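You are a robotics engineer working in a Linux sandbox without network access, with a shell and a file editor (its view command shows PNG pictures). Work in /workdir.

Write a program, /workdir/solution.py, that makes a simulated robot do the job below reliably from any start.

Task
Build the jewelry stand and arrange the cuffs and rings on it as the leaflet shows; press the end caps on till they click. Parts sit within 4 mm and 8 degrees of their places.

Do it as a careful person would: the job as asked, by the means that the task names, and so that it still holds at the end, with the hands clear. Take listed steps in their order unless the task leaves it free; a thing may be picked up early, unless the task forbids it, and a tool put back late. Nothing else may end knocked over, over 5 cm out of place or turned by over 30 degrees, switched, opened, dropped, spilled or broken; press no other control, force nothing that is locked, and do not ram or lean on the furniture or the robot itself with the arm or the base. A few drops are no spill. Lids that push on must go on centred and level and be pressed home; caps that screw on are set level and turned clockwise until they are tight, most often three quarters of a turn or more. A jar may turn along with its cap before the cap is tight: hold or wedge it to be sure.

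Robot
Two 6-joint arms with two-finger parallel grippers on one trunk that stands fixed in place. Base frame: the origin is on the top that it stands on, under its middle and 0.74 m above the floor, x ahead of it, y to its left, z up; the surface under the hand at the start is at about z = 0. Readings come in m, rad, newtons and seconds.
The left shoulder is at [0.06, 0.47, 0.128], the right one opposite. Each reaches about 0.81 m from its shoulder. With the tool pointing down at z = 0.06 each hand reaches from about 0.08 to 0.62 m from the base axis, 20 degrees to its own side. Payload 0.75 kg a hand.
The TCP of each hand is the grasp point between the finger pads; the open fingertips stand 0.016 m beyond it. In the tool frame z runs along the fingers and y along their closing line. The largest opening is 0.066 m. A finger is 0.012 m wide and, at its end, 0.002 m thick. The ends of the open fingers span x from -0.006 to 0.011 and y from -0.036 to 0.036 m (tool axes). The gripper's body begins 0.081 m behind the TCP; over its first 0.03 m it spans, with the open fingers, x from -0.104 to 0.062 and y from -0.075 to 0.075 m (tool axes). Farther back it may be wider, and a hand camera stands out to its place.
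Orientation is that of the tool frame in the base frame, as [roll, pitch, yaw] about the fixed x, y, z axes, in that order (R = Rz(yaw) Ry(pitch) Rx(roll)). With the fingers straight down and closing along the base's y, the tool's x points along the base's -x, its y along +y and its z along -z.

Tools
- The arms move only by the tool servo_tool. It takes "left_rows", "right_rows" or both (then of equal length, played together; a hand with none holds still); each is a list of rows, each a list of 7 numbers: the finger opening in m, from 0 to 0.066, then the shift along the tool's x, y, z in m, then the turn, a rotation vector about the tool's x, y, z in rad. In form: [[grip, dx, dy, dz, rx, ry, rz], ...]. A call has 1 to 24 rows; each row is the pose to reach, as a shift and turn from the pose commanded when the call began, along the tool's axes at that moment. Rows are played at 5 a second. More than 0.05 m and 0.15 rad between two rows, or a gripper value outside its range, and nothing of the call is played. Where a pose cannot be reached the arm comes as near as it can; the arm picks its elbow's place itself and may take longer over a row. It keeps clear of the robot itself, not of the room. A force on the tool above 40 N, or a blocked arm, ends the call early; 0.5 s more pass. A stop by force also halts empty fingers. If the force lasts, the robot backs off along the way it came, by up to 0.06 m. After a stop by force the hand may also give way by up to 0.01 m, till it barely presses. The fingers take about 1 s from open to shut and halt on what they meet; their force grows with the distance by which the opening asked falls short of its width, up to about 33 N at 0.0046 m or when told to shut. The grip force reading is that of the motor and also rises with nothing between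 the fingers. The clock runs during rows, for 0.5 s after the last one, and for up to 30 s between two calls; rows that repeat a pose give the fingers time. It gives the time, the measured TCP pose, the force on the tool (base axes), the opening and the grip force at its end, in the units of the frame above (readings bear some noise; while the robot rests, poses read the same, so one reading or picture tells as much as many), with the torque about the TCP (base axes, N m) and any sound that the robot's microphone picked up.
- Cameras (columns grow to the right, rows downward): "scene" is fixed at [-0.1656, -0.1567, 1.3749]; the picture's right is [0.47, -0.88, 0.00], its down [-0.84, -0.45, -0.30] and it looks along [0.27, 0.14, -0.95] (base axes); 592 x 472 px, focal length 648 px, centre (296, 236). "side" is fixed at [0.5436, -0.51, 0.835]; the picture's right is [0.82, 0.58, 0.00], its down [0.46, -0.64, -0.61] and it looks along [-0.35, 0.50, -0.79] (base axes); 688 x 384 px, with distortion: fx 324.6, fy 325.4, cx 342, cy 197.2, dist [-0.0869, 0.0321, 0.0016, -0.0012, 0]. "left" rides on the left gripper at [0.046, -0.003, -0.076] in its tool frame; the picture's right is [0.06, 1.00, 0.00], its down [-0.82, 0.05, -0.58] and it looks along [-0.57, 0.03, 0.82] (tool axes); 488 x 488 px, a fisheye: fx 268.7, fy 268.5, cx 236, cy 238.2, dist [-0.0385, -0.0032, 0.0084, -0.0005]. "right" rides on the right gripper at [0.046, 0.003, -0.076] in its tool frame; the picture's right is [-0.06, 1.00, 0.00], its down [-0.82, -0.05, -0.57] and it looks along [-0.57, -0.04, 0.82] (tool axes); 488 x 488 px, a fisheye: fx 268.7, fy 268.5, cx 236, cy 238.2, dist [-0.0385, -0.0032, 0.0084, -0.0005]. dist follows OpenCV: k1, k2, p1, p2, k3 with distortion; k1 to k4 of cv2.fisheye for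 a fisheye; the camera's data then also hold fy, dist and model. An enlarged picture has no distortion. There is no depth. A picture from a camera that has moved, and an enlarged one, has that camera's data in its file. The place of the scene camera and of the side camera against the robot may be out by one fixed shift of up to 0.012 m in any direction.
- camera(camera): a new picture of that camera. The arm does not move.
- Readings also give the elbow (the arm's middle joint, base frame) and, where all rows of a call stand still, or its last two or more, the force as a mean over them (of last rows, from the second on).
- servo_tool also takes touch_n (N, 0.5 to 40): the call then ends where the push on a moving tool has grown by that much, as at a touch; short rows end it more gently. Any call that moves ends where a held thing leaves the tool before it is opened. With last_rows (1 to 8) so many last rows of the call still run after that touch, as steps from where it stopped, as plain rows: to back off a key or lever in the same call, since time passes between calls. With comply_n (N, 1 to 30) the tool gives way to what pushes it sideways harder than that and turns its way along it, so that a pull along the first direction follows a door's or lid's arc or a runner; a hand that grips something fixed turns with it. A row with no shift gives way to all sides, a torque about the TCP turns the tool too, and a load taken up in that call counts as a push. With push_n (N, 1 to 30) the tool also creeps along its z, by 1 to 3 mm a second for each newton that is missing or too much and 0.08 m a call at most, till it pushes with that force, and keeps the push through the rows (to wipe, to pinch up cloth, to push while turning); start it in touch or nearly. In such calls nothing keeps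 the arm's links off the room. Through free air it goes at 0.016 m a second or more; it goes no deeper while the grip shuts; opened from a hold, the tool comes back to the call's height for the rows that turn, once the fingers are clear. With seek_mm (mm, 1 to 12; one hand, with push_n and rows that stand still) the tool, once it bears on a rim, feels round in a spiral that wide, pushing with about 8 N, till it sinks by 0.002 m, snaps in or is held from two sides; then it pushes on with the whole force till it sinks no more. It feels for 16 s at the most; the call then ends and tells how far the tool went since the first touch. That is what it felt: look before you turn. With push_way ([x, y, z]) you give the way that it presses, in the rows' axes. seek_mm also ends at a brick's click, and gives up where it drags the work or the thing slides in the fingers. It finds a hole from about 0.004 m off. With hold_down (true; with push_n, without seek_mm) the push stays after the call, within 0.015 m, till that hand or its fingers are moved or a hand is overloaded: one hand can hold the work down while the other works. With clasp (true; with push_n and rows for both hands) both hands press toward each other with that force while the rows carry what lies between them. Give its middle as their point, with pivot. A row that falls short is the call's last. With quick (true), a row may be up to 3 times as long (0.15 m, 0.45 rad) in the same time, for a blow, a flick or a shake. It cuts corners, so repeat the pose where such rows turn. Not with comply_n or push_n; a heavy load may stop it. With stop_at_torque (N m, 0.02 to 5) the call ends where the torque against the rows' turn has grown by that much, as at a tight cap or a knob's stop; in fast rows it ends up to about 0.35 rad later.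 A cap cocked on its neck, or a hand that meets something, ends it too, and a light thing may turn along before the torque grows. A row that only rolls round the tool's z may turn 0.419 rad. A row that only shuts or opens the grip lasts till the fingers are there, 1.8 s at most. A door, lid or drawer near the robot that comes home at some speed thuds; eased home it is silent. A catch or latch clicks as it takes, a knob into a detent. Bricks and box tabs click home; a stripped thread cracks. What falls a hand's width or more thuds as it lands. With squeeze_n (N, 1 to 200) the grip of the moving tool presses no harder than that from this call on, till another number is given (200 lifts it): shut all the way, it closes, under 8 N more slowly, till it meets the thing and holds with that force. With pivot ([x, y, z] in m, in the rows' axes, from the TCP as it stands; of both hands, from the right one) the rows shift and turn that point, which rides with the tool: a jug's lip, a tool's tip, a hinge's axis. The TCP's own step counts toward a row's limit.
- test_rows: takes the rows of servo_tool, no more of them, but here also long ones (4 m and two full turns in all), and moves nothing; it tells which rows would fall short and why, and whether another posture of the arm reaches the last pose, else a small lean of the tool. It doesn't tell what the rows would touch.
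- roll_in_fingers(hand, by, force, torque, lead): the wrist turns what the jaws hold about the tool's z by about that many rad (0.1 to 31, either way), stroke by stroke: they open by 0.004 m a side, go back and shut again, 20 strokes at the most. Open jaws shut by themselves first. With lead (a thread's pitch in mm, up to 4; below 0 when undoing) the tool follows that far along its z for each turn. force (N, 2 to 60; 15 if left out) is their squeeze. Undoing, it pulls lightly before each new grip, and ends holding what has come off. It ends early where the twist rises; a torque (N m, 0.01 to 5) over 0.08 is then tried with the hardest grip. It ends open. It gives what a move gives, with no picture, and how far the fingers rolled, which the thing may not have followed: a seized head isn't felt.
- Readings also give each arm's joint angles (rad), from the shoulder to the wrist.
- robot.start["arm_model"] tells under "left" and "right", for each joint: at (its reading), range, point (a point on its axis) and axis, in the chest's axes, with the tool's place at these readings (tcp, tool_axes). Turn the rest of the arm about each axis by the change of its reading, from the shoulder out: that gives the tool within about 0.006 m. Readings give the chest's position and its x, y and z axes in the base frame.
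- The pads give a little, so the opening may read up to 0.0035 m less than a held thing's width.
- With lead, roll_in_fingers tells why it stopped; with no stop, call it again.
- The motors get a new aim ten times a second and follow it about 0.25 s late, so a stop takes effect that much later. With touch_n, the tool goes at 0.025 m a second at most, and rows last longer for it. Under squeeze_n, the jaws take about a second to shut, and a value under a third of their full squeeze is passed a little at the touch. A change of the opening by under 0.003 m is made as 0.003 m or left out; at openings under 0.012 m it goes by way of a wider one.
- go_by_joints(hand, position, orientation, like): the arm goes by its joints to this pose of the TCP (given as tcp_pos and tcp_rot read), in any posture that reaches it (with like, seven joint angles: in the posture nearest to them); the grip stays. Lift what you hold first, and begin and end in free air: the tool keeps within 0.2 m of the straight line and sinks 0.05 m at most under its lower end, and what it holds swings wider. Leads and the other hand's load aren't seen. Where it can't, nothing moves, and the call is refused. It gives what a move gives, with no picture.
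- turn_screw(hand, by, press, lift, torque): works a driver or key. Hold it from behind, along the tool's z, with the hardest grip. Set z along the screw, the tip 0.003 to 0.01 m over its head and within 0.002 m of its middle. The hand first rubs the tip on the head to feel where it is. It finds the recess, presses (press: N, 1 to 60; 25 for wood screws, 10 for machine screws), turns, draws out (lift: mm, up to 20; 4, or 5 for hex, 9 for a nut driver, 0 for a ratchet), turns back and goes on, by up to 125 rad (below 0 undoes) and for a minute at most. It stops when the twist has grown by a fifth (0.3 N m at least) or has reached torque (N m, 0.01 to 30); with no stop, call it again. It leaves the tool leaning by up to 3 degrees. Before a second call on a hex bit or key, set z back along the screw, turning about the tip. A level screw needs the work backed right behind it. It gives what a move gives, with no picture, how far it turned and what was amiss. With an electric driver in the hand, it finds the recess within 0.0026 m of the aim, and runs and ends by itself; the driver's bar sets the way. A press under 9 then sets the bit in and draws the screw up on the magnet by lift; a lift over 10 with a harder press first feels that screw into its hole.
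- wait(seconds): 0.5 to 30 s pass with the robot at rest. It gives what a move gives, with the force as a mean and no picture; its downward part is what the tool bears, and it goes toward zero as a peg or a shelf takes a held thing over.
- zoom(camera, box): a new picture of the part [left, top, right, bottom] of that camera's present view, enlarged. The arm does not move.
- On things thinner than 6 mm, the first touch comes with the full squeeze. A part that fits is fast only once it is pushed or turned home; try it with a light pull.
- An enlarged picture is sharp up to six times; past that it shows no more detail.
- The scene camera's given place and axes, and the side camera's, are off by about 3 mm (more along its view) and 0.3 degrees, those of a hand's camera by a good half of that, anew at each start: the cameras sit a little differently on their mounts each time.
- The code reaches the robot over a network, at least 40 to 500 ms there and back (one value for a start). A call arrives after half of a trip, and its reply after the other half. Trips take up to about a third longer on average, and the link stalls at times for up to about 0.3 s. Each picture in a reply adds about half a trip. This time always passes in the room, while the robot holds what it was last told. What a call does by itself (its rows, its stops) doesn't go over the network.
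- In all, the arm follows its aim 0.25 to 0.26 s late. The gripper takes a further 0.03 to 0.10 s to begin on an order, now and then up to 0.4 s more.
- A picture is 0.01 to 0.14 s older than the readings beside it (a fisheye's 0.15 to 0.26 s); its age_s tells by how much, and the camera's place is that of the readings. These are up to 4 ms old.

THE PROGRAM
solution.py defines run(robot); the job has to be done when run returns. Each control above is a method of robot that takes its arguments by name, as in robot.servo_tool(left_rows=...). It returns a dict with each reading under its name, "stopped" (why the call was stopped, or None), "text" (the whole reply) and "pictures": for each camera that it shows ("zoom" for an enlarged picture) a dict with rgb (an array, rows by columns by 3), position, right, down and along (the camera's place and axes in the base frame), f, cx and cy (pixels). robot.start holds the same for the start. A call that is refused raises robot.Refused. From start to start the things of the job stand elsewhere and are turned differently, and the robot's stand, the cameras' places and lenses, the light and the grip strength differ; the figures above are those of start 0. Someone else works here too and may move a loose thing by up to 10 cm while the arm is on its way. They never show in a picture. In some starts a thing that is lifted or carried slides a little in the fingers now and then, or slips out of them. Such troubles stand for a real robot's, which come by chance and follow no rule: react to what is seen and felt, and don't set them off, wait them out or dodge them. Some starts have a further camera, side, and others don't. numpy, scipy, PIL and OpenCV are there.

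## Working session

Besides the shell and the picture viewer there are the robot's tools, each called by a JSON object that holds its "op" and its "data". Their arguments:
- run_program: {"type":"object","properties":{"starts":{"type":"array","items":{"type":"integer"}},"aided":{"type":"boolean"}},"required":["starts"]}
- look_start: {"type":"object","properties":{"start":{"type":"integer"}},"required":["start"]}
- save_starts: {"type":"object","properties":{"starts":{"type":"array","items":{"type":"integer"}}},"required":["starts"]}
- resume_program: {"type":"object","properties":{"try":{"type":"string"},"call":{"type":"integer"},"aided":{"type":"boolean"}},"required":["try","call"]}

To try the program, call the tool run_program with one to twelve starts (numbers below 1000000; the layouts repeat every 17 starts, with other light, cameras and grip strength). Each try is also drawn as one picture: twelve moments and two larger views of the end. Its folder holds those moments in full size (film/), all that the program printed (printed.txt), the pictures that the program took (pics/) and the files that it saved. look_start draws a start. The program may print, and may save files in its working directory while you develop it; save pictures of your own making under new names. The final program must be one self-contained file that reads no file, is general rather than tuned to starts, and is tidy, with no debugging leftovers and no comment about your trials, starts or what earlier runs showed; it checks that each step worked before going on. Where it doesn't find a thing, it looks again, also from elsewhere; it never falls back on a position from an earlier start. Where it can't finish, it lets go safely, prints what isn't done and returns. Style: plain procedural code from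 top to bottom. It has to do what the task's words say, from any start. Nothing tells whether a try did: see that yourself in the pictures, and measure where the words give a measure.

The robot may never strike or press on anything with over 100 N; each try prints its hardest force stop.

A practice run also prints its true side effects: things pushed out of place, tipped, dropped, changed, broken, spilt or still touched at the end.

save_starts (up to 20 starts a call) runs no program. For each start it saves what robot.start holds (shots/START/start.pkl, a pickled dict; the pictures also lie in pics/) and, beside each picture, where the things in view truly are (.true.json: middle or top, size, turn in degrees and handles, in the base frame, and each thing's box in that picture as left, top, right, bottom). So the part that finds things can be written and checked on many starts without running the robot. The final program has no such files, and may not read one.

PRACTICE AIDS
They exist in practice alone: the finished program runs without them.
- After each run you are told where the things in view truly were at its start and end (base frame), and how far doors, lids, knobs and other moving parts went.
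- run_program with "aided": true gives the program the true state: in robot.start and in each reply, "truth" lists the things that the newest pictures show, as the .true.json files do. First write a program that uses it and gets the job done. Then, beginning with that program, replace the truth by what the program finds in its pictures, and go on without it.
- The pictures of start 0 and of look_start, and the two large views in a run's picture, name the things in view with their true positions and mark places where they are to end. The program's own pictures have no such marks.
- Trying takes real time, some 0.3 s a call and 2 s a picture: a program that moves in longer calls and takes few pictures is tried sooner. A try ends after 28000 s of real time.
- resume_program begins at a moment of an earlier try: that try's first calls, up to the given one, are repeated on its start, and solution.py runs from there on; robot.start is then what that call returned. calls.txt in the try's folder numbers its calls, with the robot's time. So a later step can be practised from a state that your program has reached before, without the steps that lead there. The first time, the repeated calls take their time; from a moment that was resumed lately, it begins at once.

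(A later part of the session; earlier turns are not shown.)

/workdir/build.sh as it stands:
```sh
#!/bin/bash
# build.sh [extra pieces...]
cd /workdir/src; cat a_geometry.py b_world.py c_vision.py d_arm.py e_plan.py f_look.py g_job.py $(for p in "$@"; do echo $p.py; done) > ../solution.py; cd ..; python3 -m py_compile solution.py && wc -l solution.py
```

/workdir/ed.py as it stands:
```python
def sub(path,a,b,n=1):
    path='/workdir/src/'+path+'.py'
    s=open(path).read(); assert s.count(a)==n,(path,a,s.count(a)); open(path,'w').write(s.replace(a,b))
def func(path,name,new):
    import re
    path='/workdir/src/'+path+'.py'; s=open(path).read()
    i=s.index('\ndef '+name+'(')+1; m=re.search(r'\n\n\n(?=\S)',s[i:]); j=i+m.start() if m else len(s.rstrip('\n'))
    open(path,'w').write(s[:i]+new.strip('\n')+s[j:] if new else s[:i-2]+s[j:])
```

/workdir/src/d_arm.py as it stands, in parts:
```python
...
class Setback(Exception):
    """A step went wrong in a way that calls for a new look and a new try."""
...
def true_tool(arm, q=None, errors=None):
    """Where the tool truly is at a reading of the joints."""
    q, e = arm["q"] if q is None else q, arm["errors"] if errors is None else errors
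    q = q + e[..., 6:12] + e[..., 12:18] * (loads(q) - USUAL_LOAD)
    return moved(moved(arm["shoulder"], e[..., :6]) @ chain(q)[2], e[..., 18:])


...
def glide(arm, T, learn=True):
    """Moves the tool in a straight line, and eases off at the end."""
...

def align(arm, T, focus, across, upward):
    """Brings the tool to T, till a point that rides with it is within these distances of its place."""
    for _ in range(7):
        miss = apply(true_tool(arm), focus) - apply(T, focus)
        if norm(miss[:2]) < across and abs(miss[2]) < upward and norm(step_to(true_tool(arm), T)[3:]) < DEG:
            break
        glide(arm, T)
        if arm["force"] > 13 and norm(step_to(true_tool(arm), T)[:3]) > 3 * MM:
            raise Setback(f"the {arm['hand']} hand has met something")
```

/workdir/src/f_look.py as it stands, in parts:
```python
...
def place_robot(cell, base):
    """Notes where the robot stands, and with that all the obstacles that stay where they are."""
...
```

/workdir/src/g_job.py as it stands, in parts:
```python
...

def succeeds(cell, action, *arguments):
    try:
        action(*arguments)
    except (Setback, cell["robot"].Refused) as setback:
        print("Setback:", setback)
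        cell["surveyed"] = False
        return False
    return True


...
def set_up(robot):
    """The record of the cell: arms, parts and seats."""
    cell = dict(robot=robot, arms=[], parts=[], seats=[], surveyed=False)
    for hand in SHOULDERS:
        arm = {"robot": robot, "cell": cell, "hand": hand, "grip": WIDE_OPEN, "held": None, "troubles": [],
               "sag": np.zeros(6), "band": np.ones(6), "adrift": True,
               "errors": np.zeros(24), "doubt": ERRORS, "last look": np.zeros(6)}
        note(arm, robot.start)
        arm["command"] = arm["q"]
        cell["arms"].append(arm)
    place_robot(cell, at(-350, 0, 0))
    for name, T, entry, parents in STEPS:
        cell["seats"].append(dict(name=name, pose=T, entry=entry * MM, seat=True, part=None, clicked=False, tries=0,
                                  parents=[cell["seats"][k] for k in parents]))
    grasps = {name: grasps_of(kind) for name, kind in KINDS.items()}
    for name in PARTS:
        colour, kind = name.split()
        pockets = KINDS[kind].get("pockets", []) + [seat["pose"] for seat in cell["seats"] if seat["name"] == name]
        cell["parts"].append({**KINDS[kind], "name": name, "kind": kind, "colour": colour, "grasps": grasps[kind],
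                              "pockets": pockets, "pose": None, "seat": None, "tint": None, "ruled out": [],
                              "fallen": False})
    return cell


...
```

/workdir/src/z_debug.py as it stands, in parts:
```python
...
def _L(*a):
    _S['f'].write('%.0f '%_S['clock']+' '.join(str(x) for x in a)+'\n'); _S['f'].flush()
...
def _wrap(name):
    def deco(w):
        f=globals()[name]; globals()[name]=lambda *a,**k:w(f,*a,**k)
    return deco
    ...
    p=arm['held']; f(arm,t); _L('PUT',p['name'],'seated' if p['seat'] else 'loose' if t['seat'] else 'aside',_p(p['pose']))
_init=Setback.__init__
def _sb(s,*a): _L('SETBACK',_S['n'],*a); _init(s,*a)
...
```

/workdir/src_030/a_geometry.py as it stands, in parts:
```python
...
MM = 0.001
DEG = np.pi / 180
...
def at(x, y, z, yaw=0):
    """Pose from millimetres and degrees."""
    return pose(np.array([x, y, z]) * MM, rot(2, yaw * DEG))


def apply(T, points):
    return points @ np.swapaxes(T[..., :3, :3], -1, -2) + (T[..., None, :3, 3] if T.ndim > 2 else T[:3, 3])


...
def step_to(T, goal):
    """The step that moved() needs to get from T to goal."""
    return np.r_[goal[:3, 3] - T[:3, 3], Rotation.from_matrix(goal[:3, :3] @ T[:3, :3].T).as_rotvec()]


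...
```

```bash
cd /workdir && cat > e3.py <<'EOF'
from ed import *
func('d_arm','align','''
def align(arm, T, focus, across, upward):
    """Brings the tool to T, till a point that rides with it is within these distances of its place."""
    for count in range(7):
        miss = apply(true_tool(arm), focus) - apply(T, focus)
        if norm(miss[:2]) < across and abs(miss[2]) < upward and norm(step_to(true_tool(arm), T)[3:]) < DEG:
            break
        glide(arm, T)
        short = norm(step_to(true_tool(arm), T)[:3])
        if arm["force"] > 13 and short > 3 * MM:
            raise Setback(f"the {arm['hand']} hand has met something")
        if count > 2 and short > 12 * MM:
            raise Setback(f"the {arm['hand']} hand doesn't get to its place")
''')
sub('g_job','place_robot(cell, at(-350, 0, 0))','place_robot(cell, np.eye(4))')
sub('g_job','''def succeeds(cell, action, *arguments):
    try:
        action(*arguments)
    except (Setback, cell["robot"].Refused) as setback:''','''def succeeds(cell, action, *arguments):
    """Tells whether an action went through; a picture or pose that can't be worked with is a setback too."""
    try:
        action(*arguments)
    except (Setback, cell["robot"].Refused, ValueError, cv2.error) as setback:''')
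sub('z_debug','''_init=Setback.__init__''','''@_wrap('succeeds')
def _(f,cell,action,*a):
    def g(*a):
        try: action(*a)
        except Setback: raise
        except _Stop: raise
        except Exception as e: _L('CRASH',repr(e),_tb.format_exc()); raise
    return f(cell,g,*a)
_init=Setback.__init__''')
EOF
python3 e3.py && ./build.sh z_debug; grep -a -B3 -A12 "LOST" runs/031_start1072/log.txt | sed -n 1,40p | cut -c1-200; python3 - <<'EOF'
import glob
n=0
for f in glob.glob('/workdir/runs/031*/log.txt'):
    L=[l for l in open(f,errors='ignore') if ' look ' in l]; print(f.split('/')[-2],len(L),sum('LOST' in l for l in L),end='; ')
EOF
```

```text
2146 solution.py
282 PUT walnut upright seated [36.4 85.7 71. ][-0.  0. 90.]
282 PLAN 143 velvet bar left cost 1.4 direct w32 tilts 10 10 0.7s
289     travel 145 l 7s q [-24.   5. 113.   4.  72.  -2.] miss [-1.2  1.2 -6.6  0.1  4.5  2.2] 
290   look 147 l sup 0.90 len 0.09 LOST corr [-0.7 -1.  -2. ] [0.3 0.6 0.2] rest [ 0.   0.   0.  -0.1  0.1 -0.1]
290   sight 147 velvet bar 0.71/0.60 0.62/0.41 0.72/0.61 0.72/0.60 0.73/0.65 moved [ 0.8 -0.4  0.4  0.2  0.5  0.3] [ 21.3 343.8  25.4][ 28.   0. 159.] err[ 0.3 -0.2  0.4] tilt 28/23
293       glide 148 z62.7 miss [-0.5  1.3  0.3  2.1  1.2  0.4] F [-1.   0.4 -0.5] sag [ 0.  -0.2 -1.5 -0.2  0.   1.4] band [0.9 1.  0.9 2.  1.2 1.5]
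294       glide 149 z62.7 miss [ 1.3 -1.   0.4  1.1  1.6 -1.5] F [ 0.8 -0.5  0.1] sag [ 0.5 -2.   1.4 -0.4 -1.7  1.4] band [0.8 0.9 0.6 2.  1.4 1.5]
296       glide 150 z62.7 miss [ 1.  -0.5 -0.4  0.  -1.2 -1.3] F [ 1.2 -0.2 -0.6] sag [ 0.8 -3.2  2.5 -0.6 -1.2  1.3] band [0.8 1.  0.7 2.  1.3 1.5]
297   look 152 l sup 0.91 len 0.09 LOST corr [-0.3 -1.5 -0.4] [ 0.   0.  -0.1] rest [ 0.   0.   0.  -0.   0.  -0.1]
297   sight 152 velvet bar 0.71/0.48 0.47/0.30 0.71/0.51 0.71/0.52 0.71/0.51 0.79/0.65 0.71/0.48 moved [ 0.5 -0.1  0.3  0.2  0.6  0.1] [ 21.8 343.7  25.7][ 28.  -0. 159.] err[ 0.8 -0.3  0.7] tilt 28/2
299       glide 153 z63.0 miss [-0.  -0.4 -0.1 -1.2  0.4 -0.4] F [ 1.3 -1.  -0.7] sag [ 0.9 -3.3  2.6 -0.1 -1.2  1. ] band [0.9 1.  0.7 1.9 1.3 1.5]
301       glide 154 z32.4 miss [-0.5  0.3 -0.2  0.8 -2.8  2.3] F [ 0.4  0.1 -0.3] sag [ 1.1 -2.5  1.1 -0.7  0.1  2.5] band [0.9 1.  0.6 1.9 1.2 1.4]
302       glide 155 z29.4 miss [ 0.1 -0.2  0.2 -2.2 -0.7 -5.8] F [-1.2  0.3  0. ] sag [ 1.2 -2.1  1.  -0.4  0.5  0.3] band [0.9 1.1 0.6 1.9 1.2 1.3]
303     grip 0.0 -> 30.6 32.9
306       glide 157 z85.4 miss [-1.5  1.1 -0.2  1.6  4.2 -2.2] F [-0.5  0.4 -2. ] err[ 1.1 -0.5  1.3] tilt 28/23
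314     travel 159 l 7s q [ -55.   35.   49.   -4.   89. -143.] miss [-2.6  0.6  2.7  0.8 -0.2 -2.6] 
315   look 161 l sup 0.84 len 0.40  corr [-1.7  2.6  0.1] [ 0.2 -0.2  0.3] rest [-0.2  0.1 -0.1  1.4 -2.3 -0.1]
315   inhand 161 0.76 0.76 0.76 0.50 0.77 slid [ 0.7 -0.   1.   0.  -0.2 -0.2] err[-0.5 -0.3 -0.6] tilt 30/21
315   aim 0.00 0.00 goal [0.6 0.1 0. ] err[-0.5 -0.3 -0.6] tilt 30/21
317       glide 162 z151.8 miss [-0.   1.3 -3.3  7.3  3.6  3.8] F [-0.9 -0.6 -1.4] sag [ 1.9 -3.  -2.2 -1.3  0.9  2.3] band [0.8 1.1 0.4 2.  1.1 1.4]
318       glide 163 z151.8 miss [ 0.2  0.7 -1.9  6.2  2.4 -3.1] F [ 0.1  0.3 -1.1] sag [ 1.7 -4.3 -1.8 -1.8 -0.6  1.1] band [0.9 1.1 0.4 2.  1.  1.3]
--
1022 PUT gold ring seated [-40.9 -24.6  33.5][   0.    0. -135.]
1022 PLAN 625 silver ring right cost 2.8 direct w22 tilts 10 10 6.2s
1035     travel 627 r 13s q [89. 43. 59. -4. 68. -4.] miss [ 2.5  3.9 -2.7 -2.1 -1.9  3.1] 
1036   look 629 r sup 0.91 len 0.08 LOST corr [0.9 0.4 0.3] [0.  0.3 0.1] rest [ 0.   0.   0.  -0.1  0.1  0. ]
1036   sight 629 silver ring 0.50/0.48 0.52/0.46 0.50/0.48 moved [-0.  -0.5 -0.  -0.1 -0.   0. ] [-243.    88.8    4.5][-0.  0.  0.] err[ 0.  -0.2 -0.5] tilt 0/0
1039       glide 630 z30.6 miss [ 0.1 -1.5  0.1 -2.4 -1.3  0.1] F [-0.5 -1.6 -0.8] sag [-2.3 -1.  -5.   1.8 -1.7 -0.8] band [1.3 1.2 0.9 1.2 1.2 0.9]
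1040       glide 631 z30.6 miss [-0.5  0.1 -1.2  0.3  2.8 -1.3] F [ 0.4  0.3 -0.5] sag [-2.3 -1.5 -5.5  0.8 -0.7 -1. ] band [1.3 1.2 0.9 1.  1.3 0.9]
1041   look 633 r sup 0.75 len 0.08 LOST corr [-1.9  0.1  4.2] [ 0.  -0.1 -0.1] rest [ 0.   0.   0.  -0.1  0.1  0. ]
1041   sight 633 silver ring 0.51/0.48 0.51/0.47 0.51/0.47 moved [ 0.5  0.5  0.  -0.1  0.  -0. ] [-242.5   89.3    4.5][-0.  0.  0.] err[ 0.5  0.3 -0.5] tilt 0/0
1042       glide 634 z30.6 miss [ 0.9 -0.1  1.7 -0.2  0.1  1.2] F [-0.5 -1.6 -0.1] sag [-1.7 -0.8 -4.8  0.6 -2.1  0.1] band [1.3 1.3 0.9 1.1 1.1 0.9]
1044       glide 635 z30.6 miss [-3.2 -0.  -1.3 -3.1  2.8 -2.5] F [-0.8  0.3 -0.3] sag [-3.4 -2.  -4.1  0.  -2.8 -2.4] band [1.1 1.2 0.9 1.1 1.2 0.5]
1045       glide 636 z30.6 miss [ 0.3  0.4 -1.   1.7  0.   0.5] F [ 0.7  2.3 -0.5] sag [-3.2 -2.5 -4.5 -0.1 -1.3 -2. ] band [1.1 1.2 0.9 1.2 1.  0.4]
1045   tint silver ring 0.05 0.06 0.26
1046       glide 637 z22.0 miss [ 0.7 -0.6  0.1 -2.2 -2.5  1. ] F [0.8 0.  0.1] sag [-3.1 -2.1 -4.9  0.8 -2.  -1.7] band [1.1 1.2 0.9 1.1 1.1 0.4]
1048       glide 638 z19.0 miss [-0.5 -0.2 -0.1 -0.8  4.3 -2.4] F [-0.5  3.2 -0.9] sag [-2.9 -2.2 -5.  -0.7 -2.2 -2. ] band [1.1 1.2 0.9 0.7 1.2 0.4]
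1049     grip 0.0 -> 20.5 32.4
1051       glide 640 z52.6 miss [ 0.3  1.   1.1  5.6 -3.   4.4] F [ 0.3  0.9 -0.6] err[ 0.3 -0.1  0.3] tilt 0/0
1056     travel 641 r 5s q [64. 16. 89. -8. 65. 17.] miss [-0.3 -8.2  2.4 -4.1 -7.6  0.9] 
031_start1074 125 7; 031_start1070 127 4; 031_start1072 114 4; 031_start1073 141 7; 031_start1068 124 1; 031_start1062 125 4; 031_start1067 118 2; 031_start1066 134 5; 031_start1071 118 4; 031_start1069 121 2; 031_start1060 126 0; 031_start1054 120 0; 
```

{"op": "run_program", "data": {"starts": [1075,1076,1077,1078,1079,1080,1081,1082,1083,1084,1085,1086], "aided": true}}

```text
start 1075: the program ran to its end; ended at 1770 s after 971 calls; force stops 0; side effects: none; picture: runs/032_start1075/film.png
truly, at the start (base frame, m): walnut upright middle [0.352, 0.314, 0.064], turned 180.0 degrees; walnut upright middle [0.139, 0.313, 0.064], turned 119.0 degrees; velvet bar middle [0.233, 0.357, 0.025], turned 97.0 degrees; gold cuff middle [0.159, -0.194, 0.033], turned 13.0 degrees; silver cuff middle [0.163, -0.091, 0.033], turned -54.0 degrees; black cuff middle [0.383, -0.373, 0.033], turned 117.0 degrees; teal cuff middle [0.11, 0.024, 0.024], turned -22.0 degrees; ring cone middle [0.4, -0.17, 0.047], turned -90.0 degrees; ring cone middle [0.4, -0.225, 0.047], turned -90.0 degrees; gold ring middle [0.35, -0.165, 0.014], turned -117.0 degrees; red ring middle [0.121, -0.278, 0.005], turned 72.0 degrees; silver ring middle [0.2, -0.375, 0.014], turned 150.0 degrees; green ring middle [0.399, -0.278, 0.014], turned 88.0 degrees; pink earring dish middle [0.173, 0.112, 0.022], turned 119.0 degrees; brass end cap middle [0.095, -0.049, 0.007], turned 58.0 degrees; brass end cap middle [0.162, 0.229, 0.016],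 turned 143.0 degrees
truly, at the end (base frame, m): walnut upright middle [0.36, -0.076, 0.071], turned -90.0 degrees; walnut upright middle [0.36, 0.096, 0.071], turned -89.0 degrees; velvet bar middle [0.36, 0.01, 0.098], turned -90.0 degrees; gold cuff middle [0.362, 0.064, 0.093], turned -90.0 degrees; silver cuff middle [0.362, 0.026, 0.093], turned -90.0 degrees; black cuff middle [0.361, -0.009, 0.093], turned 90.0 degrees; teal cuff middle [0.362, -0.046, 0.093], turned -91.0 degrees; ring cone middle [0.283, -0.07, 0.049], turned -103.0 degrees; ring cone middle [0.283, -0.015, 0.049], turned -140.0 degrees; gold ring middle [0.282, -0.015, 0.034], turned -72.0 degrees; red ring middle [0.283, -0.015, 0.043], turned 72.0 degrees; silver ring middle [0.283, -0.07, 0.034], turned -61.0 degrees; green ring middle [0.283, -0.07, 0.043], turned 134.0 degrees; pink earring dish middle [0.289, 0.069, 0.029], turned -106.0 degrees; brass end cap middle [0.36, -0.076, 0.123], turned 90.0 degrees; brass end cap middle [0.36, 0.096, 0.123], turned 91.0 degrees
Done: both caps clicked, and all parts are in their places.

start 1076: the program ran to its end; ended at 1454 s after 941 calls; force stops 0; side effects: none; picture: runs/032_start1076/film.png
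truly, at the start (base frame, m): walnut upright middle [0.122, 0.046, 0.008], turned -13.0 degrees; walnut upright middle [0.293, 0.215, 0.064], turned -56.0 degrees; velvet bar middle [0.252, 0.278, 0.025], turned -7.0 degrees; gold cuff middle [0.227, 0.037, 0.033], turned -9.0 degrees; silver cuff middle [0.222, -0.339, 0.028], turned -131.0 degrees; black cuff middle [0.459, -0.228, 0.033], turned 118.0 degrees; teal cuff middle [0.338, -0.309, 0.033], turned -66.0 degrees; ring cone middle [0.45, -0.12, 0.047], turned -90.0 degrees; ring cone middle [0.45, -0.175, 0.047], turned -90.0 degrees; gold ring middle [0.189, -0.259, 0.014], turned 12.0 degrees; red ring middle [0.3, -0.192, 0.014], turned 62.0 degrees; silver ring middle [0.134, 0.005, 0.005], turned -175.0 degrees; green ring middle [0.395, -0.158, 0.014], turned 162.0 degrees; pink earring dish middle [0.201, -0.182, 0.022], turned 24.0 degrees; brass end cap middle [0.214, -0.041, 0.016], turned -69.0 degrees; brass end cap middle [0.199, 0.367, 0.016], turned 51.0 degrees
truly, at the end (base frame, m): walnut upright middle [0.41, 0.146, 0.071], turned -90.0 degrees; walnut upright middle [0.41, -0.026, 0.071], turned -90.0 degrees; velvet bar middle [0.41, 0.061, 0.098], turned 90.0 degrees; gold cuff middle [0.409, 0.115, 0.093], turned -90.0 degrees; silver cuff middle [0.408, 0.078, 0.093], turned 90.0 degrees; black cuff middle [0.408, 0.04, 0.093], turned 90.0 degrees; teal cuff middle [0.409, 0.006, 0.093], turned 90.0 degrees; ring cone middle [0.333, -0.02, 0.049], turned -108.0 degrees; ring cone middle [0.333, 0.035, 0.049], turned -158.0 degrees; gold ring middle [0.333, 0.035, 0.034], turned 149.0 degrees; red ring middle [0.333, 0.034, 0.043], turned -94.0 degrees; silver ring middle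 [0.333, -0.02, 0.034], turned -29.0 degrees; green ring middle [0.332, -0.02, 0.043], turned -63.0 degrees; pink earring dish middle [0.338, 0.119, 0.029], turned 118.0 degrees; brass end cap middle [0.41, -0.026, 0.123], turned -90.0 degrees; brass end cap middle [0.41, 0.146, 0.123], turned 90.0 degrees
solution.py:1967: UserWarning: Gimbal lock detected. Setting third angle to zero since it is not possible to uniquely determine all angles.
  f=globals()[name]; globals()[name]=lambda *a,**k:w(f,*a,**k)
Setback: the silver ring isn't where it was
Done: both caps clicked, and all parts are in their places.

start 1077: the program ran to its end; ended at 1407 s after 824 calls; force stops 0; side effects: none; picture: runs/032_start1077/film.png
truly, at the start (base frame, m): walnut upright middle [0.427, 0.283, 0.064], turned -153.0 degrees; walnut upright middle [0.327, 0.177, 0.064], turned -33.0 degrees; velvet bar middle [0.249, 0.298, 0.025], turned -175.0 degrees; gold cuff middle [0.149, -0.094, 0.024], turned -1.0 degrees; silver cuff middle [0.235, -0.365, 0.033], turned -17.0 degrees; black cuff middle [0.166, -0.328, 0.024], turned -174.0 degrees; teal cuff middle [0.165, -0.197, 0.024], turned -176.0 degrees; ring cone middle [0.45, -0.22, 0.047], turned -90.0 degrees; ring cone middle [0.45, -0.275, 0.047], turned -90.0 degrees; gold ring middle [0.213, 0.033, 0.014], turned 100.0 degrees; red ring middle [0.365, -0.304, 0.014], turned 108.0 degrees; silver ring middle [0.33, -0.405, 0.014], turned -25.0 degrees; green ring middle [0.347, -0.212, 0.014], turned -59.0 degrees; pink earring dish middle [0.191, 0.126, 0.022], turned 96.0 degrees; brass end cap middle [0.27, 0.122, 0.016], turned 104.0 degrees; brass end cap middle [0.195, 0.19, 0.016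], turned 116.0 degrees
truly, at the end (base frame, m): walnut upright middle [0.409, 0.046, 0.071], turned 90.0 degrees; walnut upright middle [0.41, -0.126, 0.071], turned -90.0 degrees; velvet bar middle [0.41, -0.041, 0.098], turned -90.0 degrees; gold cuff middle [0.408, 0.013, 0.093], turned -91.0 degrees; silver cuff middle [0.408, -0.024, 0.093], turned -90.0 degrees; black cuff middle [0.408, -0.059, 0.093], turned 90.0 degrees; teal cuff middle [0.409, -0.096, 0.093], turned -90.0 degrees; ring cone middle [0.333, -0.12, 0.049], turned -107.0 degrees; ring cone middle [0.333, -0.065, 0.049], turned -26.0 degrees; gold ring middle [0.333, -0.065, 0.034], turned 56.0 degrees; red ring middle [0.333, -0.066, 0.043], turned 140.0 degrees; silver ring middle [0.332, -0.12, 0.034], turned 155.0 degrees; green ring middle [0.332, -0.12, 0.043], turned 142.0 degrees; pink earring dish middle [0.338, 0.02, 0.029], turned -143.0 degrees; brass end cap middle [0.41, -0.126, 0.123], turned 90.0 degrees; brass end cap middle [0.409, 0.046, 0.123], turned -90.0 degrees
Setback: no way to take the silver ring
Done: both caps clicked, and all parts are in their places.

start 1078: the program ran to its end; ended at 1766 s after 1123 calls; force stops 0; side effects: none; picture: runs/032_start1078/film.png
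truly, at the start (base frame, m): walnut upright middle [0.276, 0.365, 0.064], turned 10.0 degrees; walnut upright middle [0.303, 0.233, 0.064], turned 35.0 degrees; velvet bar middle [0.192, 0.306, 0.025], turned 2.0 degrees; gold cuff middle [0.407, -0.285, 0.033], turned -151.0 degrees; silver cuff middle [0.239, -0.118, 0.033], turned 10.0 degrees; black cuff middle [0.314, -0.257, 0.033], turned -144.0 degrees; teal cuff middle [0.213, 0.07, 0.033], turned -171.0 degrees; ring cone middle [0.45, -0.12, 0.047], turned -90.0 degrees; ring cone middle [0.45, -0.175, 0.047], turned -90.0 degrees; gold ring middle [0.328, -0.342, 0.005], turned 117.0 degrees; red ring middle [0.172, -0.126, 0.005], turned -9.0 degrees; silver ring middle [0.473, -0.288, 0.014], turned 60.0 degrees; green ring middle [0.229, -0.337, 0.01], turned 149.0 degrees; pink earring dish middle [0.216, -0.043, 0.022], turned 28.0 degrees; brass end cap middle [0.163, 0.178, 0.012], turned 61.0 degrees; brass end cap middle [0.238, 0.367, 0.016], turned 10.0 degrees
truly, at the end (base frame, m): walnut upright middle [0.41, 0.146, 0.071], turned -90.0 degrees; walnut upright middle [0.41, -0.025, 0.071], turned 90.0 degrees; velvet bar middle [0.41, 0.06, 0.098], turned 90.0 degrees; gold cuff middle [0.41, 0.115, 0.093], turned 90.0 degrees; silver cuff middle [0.408, 0.079, 0.093], turned -90.0 degrees; black cuff middle [0.409, 0.043, 0.093], turned 90.0 degrees; teal cuff middle [0.409, 0.007, 0.093], turned 90.0 degrees; ring cone middle [0.333, -0.02, 0.049], turned -114.0 degrees; ring cone middle [0.333, 0.033, 0.049], turned -130.0 degrees; gold ring middle [0.333, 0.035, 0.034], turned -135.0 degrees; red ring middle [0.333, 0.032, 0.043], turned 8.0 degrees; silver ring middle [0.333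, -0.02, 0.034], turned 136.0 degrees; green ring middle [0.332, -0.021, 0.043], turned -74.0 degrees; pink earring dish middle [0.339, 0.12, 0.029], turned 73.0 degrees; brass end cap middle [0.41, -0.025, 0.123], turned -90.0 degrees; brass end cap middle [0.41, 0.146, 0.123], turned -90.0 degrees
Setback: the right hand doesn't get to its place
Done: both caps clicked, and all parts are in their places.

start 1079: the program ran to its end; ended at 1611 s after 975 calls; force stops 0; side effects: none; picture: runs/032_start1079/film.png
truly, at the start (base frame, m): walnut upright middle [0.105, 0.146, 0.008], turned 10.0 degrees; walnut upright middle [0.243, 0.083, 0.064], turned 108.0 degrees; velvet bar middle [0.36, 0.205, 0.025], turned -90.0 degrees; gold cuff middle [0.469, -0.393, 0.033], turned -165.0 degrees; silver cuff middle [0.308, -0.357, 0.033], turned 171.0 degrees; black cuff middle [0.289, -0.432, 0.028], turned 64.0 degrees; teal cuff middle [0.223, -0.246, 0.033], turned 145.0 degrees; ring cone middle [0.45, -0.22, 0.047], turned -90.0 degrees; ring cone middle [0.45, -0.275, 0.047], turned -90.0 degrees; gold ring middle [0.288, -0.196, 0.014], turned 69.0 degrees; red ring middle [0.212, -0.359, 0.014], turned 46.0 degrees; silver ring middle [0.232, -0.105, 0.014], turned -31.0 degrees; green ring middle [0.245, -0.179, 0.014], turned -46.0 degrees; pink earring dish middle [0.179, -0.041, 0.021], turned -168.0 degrees; brass end cap middle [0.311, 0.119, 0.016], turned 152.0 degrees; brass end cap middle [0.211, 0.27, 0.016], turned 101.0 degrees
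truly, at the end (base frame, m): walnut upright middle [0.41, 0.046, 0.071], turned 90.0 degrees; walnut upright middle [0.41, -0.126, 0.071], turned 90.0 degrees; velvet bar middle [0.41, -0.04, 0.098], turned -90.0 degrees; gold cuff middle [0.411, 0.014, 0.093], turned -90.0 degrees; silver cuff middle [0.412, -0.023, 0.093], turned 90.0 degrees; black cuff middle [0.412, -0.058, 0.093], turned -90.0 degrees; teal cuff middle [0.41, -0.095, 0.093], turned -90.0 degrees; ring cone middle [0.333, -0.12, 0.049], turned -110.0 degrees; ring cone middle [0.333, -0.065, 0.049], turned -152.0 degrees; gold ring middle [0.332, -0.066, 0.034], turned 83.0 degrees; red ring middle [0.332, -0.066, 0.043], turned 44.0 degrees; silver ring middle [0.333, -0.119, 0.034], turned 70.0 degrees; green ring middle [0.332, -0.12, 0.043], turned -3.0 degrees; pink earring dish middle [0.339, 0.019, 0.029], turned -25.0 degrees; brass end cap middle [0.41, -0.126, 0.123], turned 90.0 degrees; brass end cap middle [0.41, 0.046, 0.123], turned -90.0 degrees
Setback: the right arm was stopped: stopped in row 10 (right hand): the held thing left the tool; the commanded pose is now the measured one
Setback: the silver ring has slid too far in the fingers
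Setback: no place to put the silver ring down
Setback: no place to put the silver ring down
Setback: no place to put the silver ring down
Done: both caps clicked, and all parts are in their places.

start 1080: the program ran to its end; ended at 1337 s after 871 calls; force stops 0; side effects: none; picture: runs/032_start1080/film.png
truly, at the start (base frame, m): walnut upright middle [0.399, 0.326, 0.064], turned 176.0 degrees; walnut upright middle [0.454, 0.39, 0.064], turned 113.0 degrees; velvet bar middle [0.36, 0.305, 0.025], turned -90.0 degrees; gold cuff middle [0.23, -0.127, 0.033], turned -169.0 degrees; silver cuff middle [0.159, 0.025, 0.008], turned -53.0 degrees; black cuff middle [0.329, -0.306, 0.033], turned -164.0 degrees; teal cuff middle [0.469, -0.293, 0.033], turned 63.0 degrees; ring cone middle [0.45, -0.12, 0.047], turned -90.0 degrees; ring cone middle [0.45, -0.175, 0.047], turned -90.0 degrees; gold ring middle [0.22, 0.045, 0.014], turned 111.0 degrees; red ring middle [0.226, -0.319, 0.014], turned -104.0 degrees; silver ring middle [0.086, 0.007, 0.005], turned 105.0 degrees; green ring middle [0.465, -0.082, 0.014], turned 118.0 degrees; pink earring dish middle [0.2, 0.161, 0.022], turned 127.0 degrees; brass end cap middle [0.305, 0.239, 0.016], turned -54.0 degrees; brass end cap middle [0.226, 0.367, 0.016], turned 112.0 degrees
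truly, at the end (base frame, m): walnut upright middle [0.409, 0.146, 0.071], turned 90.0 degrees; walnut upright middle [0.41, -0.026, 0.071], turned 90.0 degrees; velvet bar middle [0.409, 0.06, 0.098], turned 90.0 degrees; gold cuff middle [0.411, 0.114, 0.093], turned 90.0 degrees; silver cuff middle [0.412, 0.078, 0.093], turned -90.0 degrees; black cuff middle [0.411, 0.043, 0.093], turned -90.0 degrees; teal cuff middle [0.41, 0.006, 0.093], turned 90.0 degrees; ring cone middle [0.333, -0.02, 0.049], turned -105.0 degrees; ring cone middle [0.333, 0.035, 0.049], turned -129.0 degrees; gold ring middle [0.333, 0.036, 0.034], turned -84.0 degrees; red ring middle [0.333, 0.036, 0.043], turned 53.0 degrees; silver ring middle [0.333, -0.019, 0.034], turned -164.0 degrees; green ring middle [0.333, -0.021, 0.043], turned 84.0 degrees; pink earring dish middle [0.34, 0.12, 0.029], turned 6.0 degrees; brass end cap middle [0.409, 0.146, 0.123], turned -90.0 degrees; brass end cap middle [0.41, -0.026, 0.123], turned -90.0 degrees
solution.py:1967: UserWarning: Gimbal lock detected. Setting third angle to zero since it is not possible to uniquely determine all angles.
  f=globals()[name]; globals()[name]=lambda *a,**k:w(f,*a,**k)
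Done: both caps clicked, and all parts are in their places.

start 1081: the program ran to its end; ended at 1445 s after 963 calls; force stops 0; side effects: none; picture: runs/032_start1081/film.png
truly, at the start (base frame, m): walnut upright middle [0.305, 0.368, 0.064], turned 8.0 degrees; walnut upright middle [0.253, 0.068, 0.064], turned -11.0 degrees; velvet bar middle [0.171, 0.249, 0.023], turned -122.0 degrees; gold cuff middle [0.411, -0.394, 0.028], turned -169.0 degrees; silver cuff middle [0.282, -0.247, 0.033], turned 172.0 degrees; black cuff middle [0.297, -0.353, 0.033], turned 95.0 degrees; teal cuff middle [0.202, -0.049, 0.033], turned -134.0 degrees; ring cone middle [0.45, -0.17, 0.047], turned -90.0 degrees; ring cone middle [0.45, -0.225, 0.047], turned -90.0 degrees; gold ring middle [0.455, -0.298, 0.014], turned -44.0 degrees; red ring middle [0.221, -0.24, 0.014], turned -70.0 degrees; silver ring middle [0.335, -0.194, 0.014], turned -68.0 degrees; green ring middle [0.196, 0.019, 0.014], turned 24.0 degrees; pink earring dish middle [0.179, -0.144, 0.021], turned -74.0 degrees; brass end cap middle [0.161, 0.082, 0.007], turned -152.0 degrees; brass end cap middle [0.397, 0.37, 0.016], turned 171.0 degrees
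truly, at the end (base frame, m): walnut upright middle [0.41, 0.096, 0.071], turned 90.0 degrees; walnut upright middle [0.41, -0.076, 0.071], turned -90.0 degrees; velvet bar middle [0.411, 0.009, 0.098], turned 90.0 degrees; gold cuff middle [0.41, 0.066, 0.093], turned 90.0 degrees; silver cuff middle [0.409, 0.03, 0.093], turned -90.0 degrees; black cuff middle [0.41, -0.008, 0.093], turned -90.0 degrees; teal cuff middle [0.409, -0.044, 0.093], turned 91.0 degrees; ring cone middle [0.333, -0.07, 0.049], turned -107.0 degrees; ring cone middle [0.333, -0.015, 0.049], turned -138.0 degrees; gold ring middle [0.334, -0.016, 0.034], turned 0.0 degrees; red ring middle [0.333, -0.015, 0.043], turned -144.0 degrees; silver ring middle [0.332, -0.07, 0.034], turned 83.0 degrees; green ring middle [0.334, -0.07, 0.043], turned 38.0 degrees; pink earring dish middle [0.339, 0.071, 0.029], turned 138.0 degrees; brass end cap middle [0.41, -0.076, 0.123], turned -90.0 degrees; brass end cap middle [0.41, 0.096, 0.123], turned 90.0 degrees
Setback: the velvet bar isn't where it was
Setback: the left arm was stopped: stopped in row 11 (left hand): the held thing left the tool; the commanded pose is now the measured one
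Setback: the left arm was stopped: stopped in row 7 (left hand): the held thing left the tool; the commanded pose is now the measured one
Setback: the right arm was stopped: stopped in row 5 (right hand): the held thing left the tool; the commanded pose is now the measured one
Done: both caps clicked, and all parts are in their places.

start 1082: the program ran to its end; ended at 1649 s after 842 calls; force stops 0; side effects: none; picture: runs/032_start1082/film.png
truly, at the start (base frame, m): walnut upright middle [0.369, 0.489, 0.013], turned 90.0 degrees; walnut upright middle [0.275, 0.266, 0.064], turned -174.0 degrees; velvet bar middle [0.281, 0.394, 0.025], turned -97.0 degrees; gold cuff middle [0.415, -0.342, 0.028], turned -150.0 degrees; silver cuff middle [0.198, -0.087, 0.033], turned 149.0 degrees; black cuff middle [0.38, -0.105, 0.033], turned -136.0 degrees; teal cuff middle [0.349, -0.216, 0.033], turned 8.0 degrees; ring cone middle [0.45, -0.12, 0.047], turned -90.0 degrees; ring cone middle [0.45, -0.175, 0.047], turned -90.0 degrees; gold ring middle [0.426, -0.279, 0.014], turned 60.0 degrees; red ring middle [0.173, -0.239, 0.011], turned 94.0 degrees; silver ring middle [0.252, -0.003, 0.014], turned 142.0 degrees; green ring middle [0.224, -0.182, 0.014], turned 115.0 degrees; pink earring dish middle [0.21, 0.111, 0.022], turned 42.0 degrees; brass end cap middle [0.174, 0.23, 0.013], turned -140.0 degrees; brass end cap middle [0.221, 0.323, 0.016], turned -112.0 degrees
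truly, at the end (base frame, m): walnut upright middle [0.41, 0.146, 0.071], turned 90.0 degrees; walnut upright middle [0.41, -0.026, 0.071], turned -90.0 degrees; velvet bar middle [0.41, 0.059, 0.098], turned 90.0 degrees; gold cuff middle [0.41, 0.115, 0.093], turned 90.0 degrees; silver cuff middle [0.41, 0.078, 0.093], turned 90.0 degrees; black cuff middle [0.41, 0.043, 0.093], turned -90.0 degrees; teal cuff middle [0.41, 0.007, 0.093], turned 90.0 degrees; ring cone middle [0.333, -0.02, 0.049], turned -107.0 degrees; ring cone middle [0.33, 0.035, 0.05], turned -141.0 degrees; gold ring middle [0.331, 0.035, 0.034], turned -75.0 degrees; red ring middle [0.33, 0.035, 0.043], turned 54.0 degrees; silver ring middle [0.333, -0.02, 0.034], turned 108.0 degrees; green ring middle [0.333, -0.02, 0.043], turned -170.0 degrees; pink earring dish middle [0.339, 0.119, 0.029], turned 178.0 degrees; brass end cap middle [0.41, -0.026, 0.123], turned -90.0 degrees; brass end cap middle [0.41, 0.146, 0.123], turned -90.0 degrees
Done: both caps clicked, and all parts are in their places.

start 1083: the program ran to its end; ended at 1592 s after 932 calls; force stops 0; side effects: none; picture: runs/032_start1083/film.png
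truly, at the start (base frame, m): walnut upright middle [0.374, 0.235, 0.03], turned 179.0 degrees; walnut upright middle [0.261, 0.33, 0.017], turned 0.0 degrees; velvet bar middle [0.317, 0.369, 0.025], turned -2.0 degrees; gold cuff middle [0.306, -0.288, 0.033], turned -148.0 degrees; silver cuff middle [0.392, -0.273, 0.033], turned 168.0 degrees; black cuff middle [0.147, -0.208, 0.024], turned 150.0 degrees; teal cuff middle [0.286, -0.379, 0.028], turned 45.0 degrees; ring cone middle [0.45, -0.17, 0.047], turned -90.0 degrees; ring cone middle [0.45, -0.225, 0.047], turned -90.0 degrees; gold ring middle [0.236, -0.245, 0.014], turned 41.0 degrees; red ring middle [0.193, -0.16, 0.014], turned -109.0 degrees; silver ring middle [0.468, -0.342, 0.014], turned -92.0 degrees; green ring middle [0.146, -0.118, 0.005], turned 76.0 degrees; pink earring dish middle [0.241, -0.049, 0.022], turned -26.0 degrees; brass end cap middle [0.235, 0.193, 0.016], turned -15.0 degrees; brass end cap middle [0.201, 0.289, 0.016], turned -131.0 degrees
truly, at the end (base frame, m): walnut upright middle [0.411, -0.076, 0.071], turned -90.0 degrees; walnut upright middle [0.41, 0.096, 0.071], turned 90.0 degrees; velvet bar middle [0.411, 0.01, 0.098], turned 90.0 degrees; gold cuff middle [0.412, 0.064, 0.093], turned 90.0 degrees; silver cuff middle [0.412, 0.028, 0.093], turned -89.0 degrees; black cuff middle [0.412, -0.008, 0.093], turned -90.0 degrees; teal cuff middle [0.412, -0.044, 0.093], turned -90.0 degrees; ring cone middle [0.333, -0.07, 0.049], turned -107.0 degrees; ring cone middle [0.333, -0.015, 0.049], turned -136.0 degrees; gold ring middle [0.333, -0.015, 0.034], turned -78.0 degrees; red ring middle [0.333, -0.014, 0.043], turned 177.0 degrees; silver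 ring middle [0.333, -0.07, 0.034], turned 97.0 degrees; green ring middle [0.333, -0.07, 0.043], turned 75.0 degrees; pink earring dish middle [0.34, 0.069, 0.029], turned 4.0 degrees; brass end cap middle [0.41, 0.096, 0.123], turned -90.0 degrees; brass end cap middle [0.411, -0.076, 0.123], turned 90.0 degrees
Done: both caps clicked, and all parts are in their places.

start 1084: the program ran to its end; ended at 1346 s after 888 calls; force stops 0; side effects: none; picture: runs/032_start1084/film.png
truly, at the start (base frame, m): walnut upright middle [0.204, 0.262, 0.064], turned -75.0 degrees; walnut upright middle [0.284, 0.398, 0.064], turned 87.0 degrees; velvet bar middle [0.36, 0.305, 0.025], turned -90.0 degrees; gold cuff middle [0.385, -0.151, 0.033], turned -73.0 degrees; silver cuff middle [0.235, 0.187, 0.033], turned 36.0 degrees; black cuff middle [0.273, -0.083, 0.033], turned -179.0 degrees; teal cuff middle [0.192, -0.152, 0.028], turned -94.0 degrees; ring cone middle [0.45, -0.12, 0.047], turned -90.0 degrees; ring cone middle [0.45, -0.175, 0.047], turned -90.0 degrees; gold ring middle [0.187, -0.28, 0.014], turned 42.0 degrees; red ring middle [0.301, -0.32, 0.014], turned -32.0 degrees; silver ring middle [0.434, -0.316, 0.014], turned 121.0 degrees; green ring middle [0.474, -0.211, 0.014], turned -97.0 degrees; pink earring dish middle [0.174, 0.057, 0.019], turned -152.0 degrees; brass end cap middle [0.163, 0.189, 0.012], turned -81.0 degrees; brass end cap middle [0.228, 0.404, 0.016], turned -54.0 degrees
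truly, at the end (base frame, m): walnut upright middle [0.41, 0.146, 0.071], turned -90.0 degrees; walnut upright middle [0.41, -0.026, 0.071], turned -90.0 degrees; velvet bar middle [0.411, 0.06, 0.098], turned 90.0 degrees; gold cuff middle [0.41, 0.114, 0.093], turned 90.0 degrees; silver cuff middle [0.41, 0.077, 0.093], turned -90.0 degrees; black cuff middle [0.408, 0.042, 0.093], turned -90.0 degrees; teal cuff middle [0.409, 0.005, 0.093], turned 90.0 degrees; ring cone middle [0.333, -0.019, 0.049], turned -109.0 degrees; ring cone middle [0.333, 0.035, 0.049], turned -131.0 degrees; gold ring middle [0.332, 0.035, 0.034], turned -165.0 degrees; red ring middle [0.333, 0.034, 0.043], turned 131.0 degrees; silver ring middle [0.333, -0.02, 0.034], turned 46.0 degrees; green ring middle [0.333, -0.018, 0.043], turned 99.0 degrees; pink earring dish middle [0.339, 0.119, 0.029], turned -3.0 degrees; brass end cap middle [0.41, 0.146, 0.123], turned -90.0 degrees; brass end cap middle [0.41, -0.026, 0.123], turned 90.0 degrees
Done: both caps clicked, and all parts are in their places.

start 1085: the program ran to its end; ended at 1310 s after 812 calls; force stops 0; side effects: none; picture: runs/032_start1085/film.png
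truly, at the start (base frame, m): walnut upright middle [0.188, 0.187, 0.064], turned 0.0 degrees; walnut upright middle [0.232, 0.361, 0.064], turned -106.0 degrees; velvet bar middle [0.36, 0.255, 0.025], turned -90.0 degrees; gold cuff middle [0.414, -0.37, 0.028], turned -159.0 degrees; silver cuff middle [0.157, -0.206, 0.024], turned 95.0 degrees; black cuff middle [0.213, -0.357, 0.033], turned -71.0 degrees; teal cuff middle [0.278, -0.251, 0.033], turned 89.0 degrees; ring cone middle [0.45, -0.17, 0.047], turned -90.0 degrees; ring cone middle [0.45, -0.225, 0.047], turned -90.0 degrees; gold ring middle [0.221, 0.113, 0.014], turned 22.0 degrees; red ring middle [0.385, -0.237, 0.014], turned -177.0 degrees; silver ring middle [0.177, -0.115, 0.01], turned 72.0 degrees; green ring middle [0.292, -0.217, 0.014], turned -100.0 degrees; pink earring dish middle [0.196, -0.035, 0.022], turned 102.0 degrees; brass end cap middle [0.188, 0.288, 0.016], turned -67.0 degrees; brass end cap middle [0.404, 0.359, 0.016], turned -168.0 degrees
truly, at the end (base frame, m): walnut upright middle [0.41, -0.076, 0.071], turned -90.0 degrees; walnut upright middle [0.41, 0.096, 0.071], turned 90.0 degrees; velvet bar middle [0.41, 0.009, 0.098], turned -90.0 degrees; gold cuff middle [0.412, 0.064, 0.093], turned -90.0 degrees; silver cuff middle [0.411, 0.027, 0.093], turned -90.0 degrees; black cuff middle [0.412, -0.008, 0.093], turned 90.0 degrees; teal cuff middle [0.411, -0.043, 0.093], turned -90.0 degrees; ring cone middle [0.333, -0.07, 0.049], turned -103.0 degrees; ring cone middle [0.333, -0.015, 0.049], turned -137.0 degrees; gold ring middle [0.333, -0.015, 0.034], turned 143.0 degrees; red ring middle [0.333, -0.016, 0.043], turned -162.0 degrees; silver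 ring middle [0.332, -0.07, 0.034], turned -66.0 degrees; green ring middle [0.333, -0.07, 0.043], turned -84.0 degrees; pink earring dish middle [0.339, 0.069, 0.029], turned 148.0 degrees; brass end cap middle [0.41, -0.076, 0.123], turned 91.0 degrees; brass end cap middle [0.41, 0.096, 0.123], turned -90.0 degrees
Done: both caps clicked, and all parts are in their places.

start 1086: the program ran to its end; ended at 1818 s after 892 calls; force stops 0; side effects: none; picture: runs/032_start1086/film.png
truly, at the start (base frame, m): walnut upright middle [0.398, 0.313, 0.064], turned 170.0 degrees; walnut upright middle [0.333, 0.3, 0.064], turned 166.0 degrees; velvet bar middle [0.059, 0.139, 0.016], turned 97.0 degrees; gold cuff middle [0.21, -0.256, 0.033], turned -120.0 degrees; silver cuff middle [0.267, -0.318, 0.028], turned 173.0 degrees; black cuff middle [0.159, -0.021, 0.024], turned 86.0 degrees; teal cuff middle [0.394, -0.341, 0.028], turned -40.0 degrees; ring cone middle [0.45, -0.12, 0.047], turned -90.0 degrees; ring cone middle [0.45, -0.175, 0.047], turned -90.0 degrees; gold ring middle [0.46, -0.26, 0.014], turned 7.0 degrees; red ring middle [0.331, -0.125, 0.014], turned -167.0 degrees; silver ring middle [0.24, -0.122, 0.014], turned -166.0 degrees; green ring middle [0.447, -0.21, 0.014], turned 16.0 degrees; pink earring dish middle [0.246, 0.013, 0.022], turned 93.0 degrees; brass end cap middle [0.243, -0.052, 0.016], turned -71.0 degrees; brass end cap middle [0.257, 0.38, 0.016], turned 168.0 degrees
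truly, at the end (base frame, m): walnut upright middle [0.411, -0.027, 0.071], turned 90.0 degrees; walnut upright middle [0.41, 0.146, 0.071], turned 90.0 degrees; velvet bar middle [0.41, 0.061, 0.098], turned -90.0 degrees; gold cuff middle [0.411, 0.114, 0.093], turned 90.0 degrees; silver cuff middle [0.411, 0.079, 0.093], turned -90.0 degrees; black cuff middle [0.411, 0.044, 0.093], turned 90.0 degrees; teal cuff middle [0.412, 0.007, 0.093], turned -90.0 degrees; ring cone middle [0.333, -0.02, 0.049], turned -108.0 degrees; ring cone middle [0.333, 0.035, 0.049], turned -148.0 degrees; gold ring middle [0.333, 0.035, 0.034], turned -84.0 degrees; red ring middle [0.333, 0.034, 0.043], turned 102.0 degrees; silver ring middle [0.332, -0.02, 0.034], turned -80.0 degrees; green ring middle [0.333, -0.02, 0.043], turned -117.0 degrees; pink earring dish middle [0.339, 0.119, 0.029], turned 77.0 degrees; brass end cap middle [0.411, -0.027, 0.123], turned 90.0 degrees; brass end cap middle [0.41, 0.146, 0.123], turned 90.0 degrees
Done: both caps clicked, and all parts are in their places.
```

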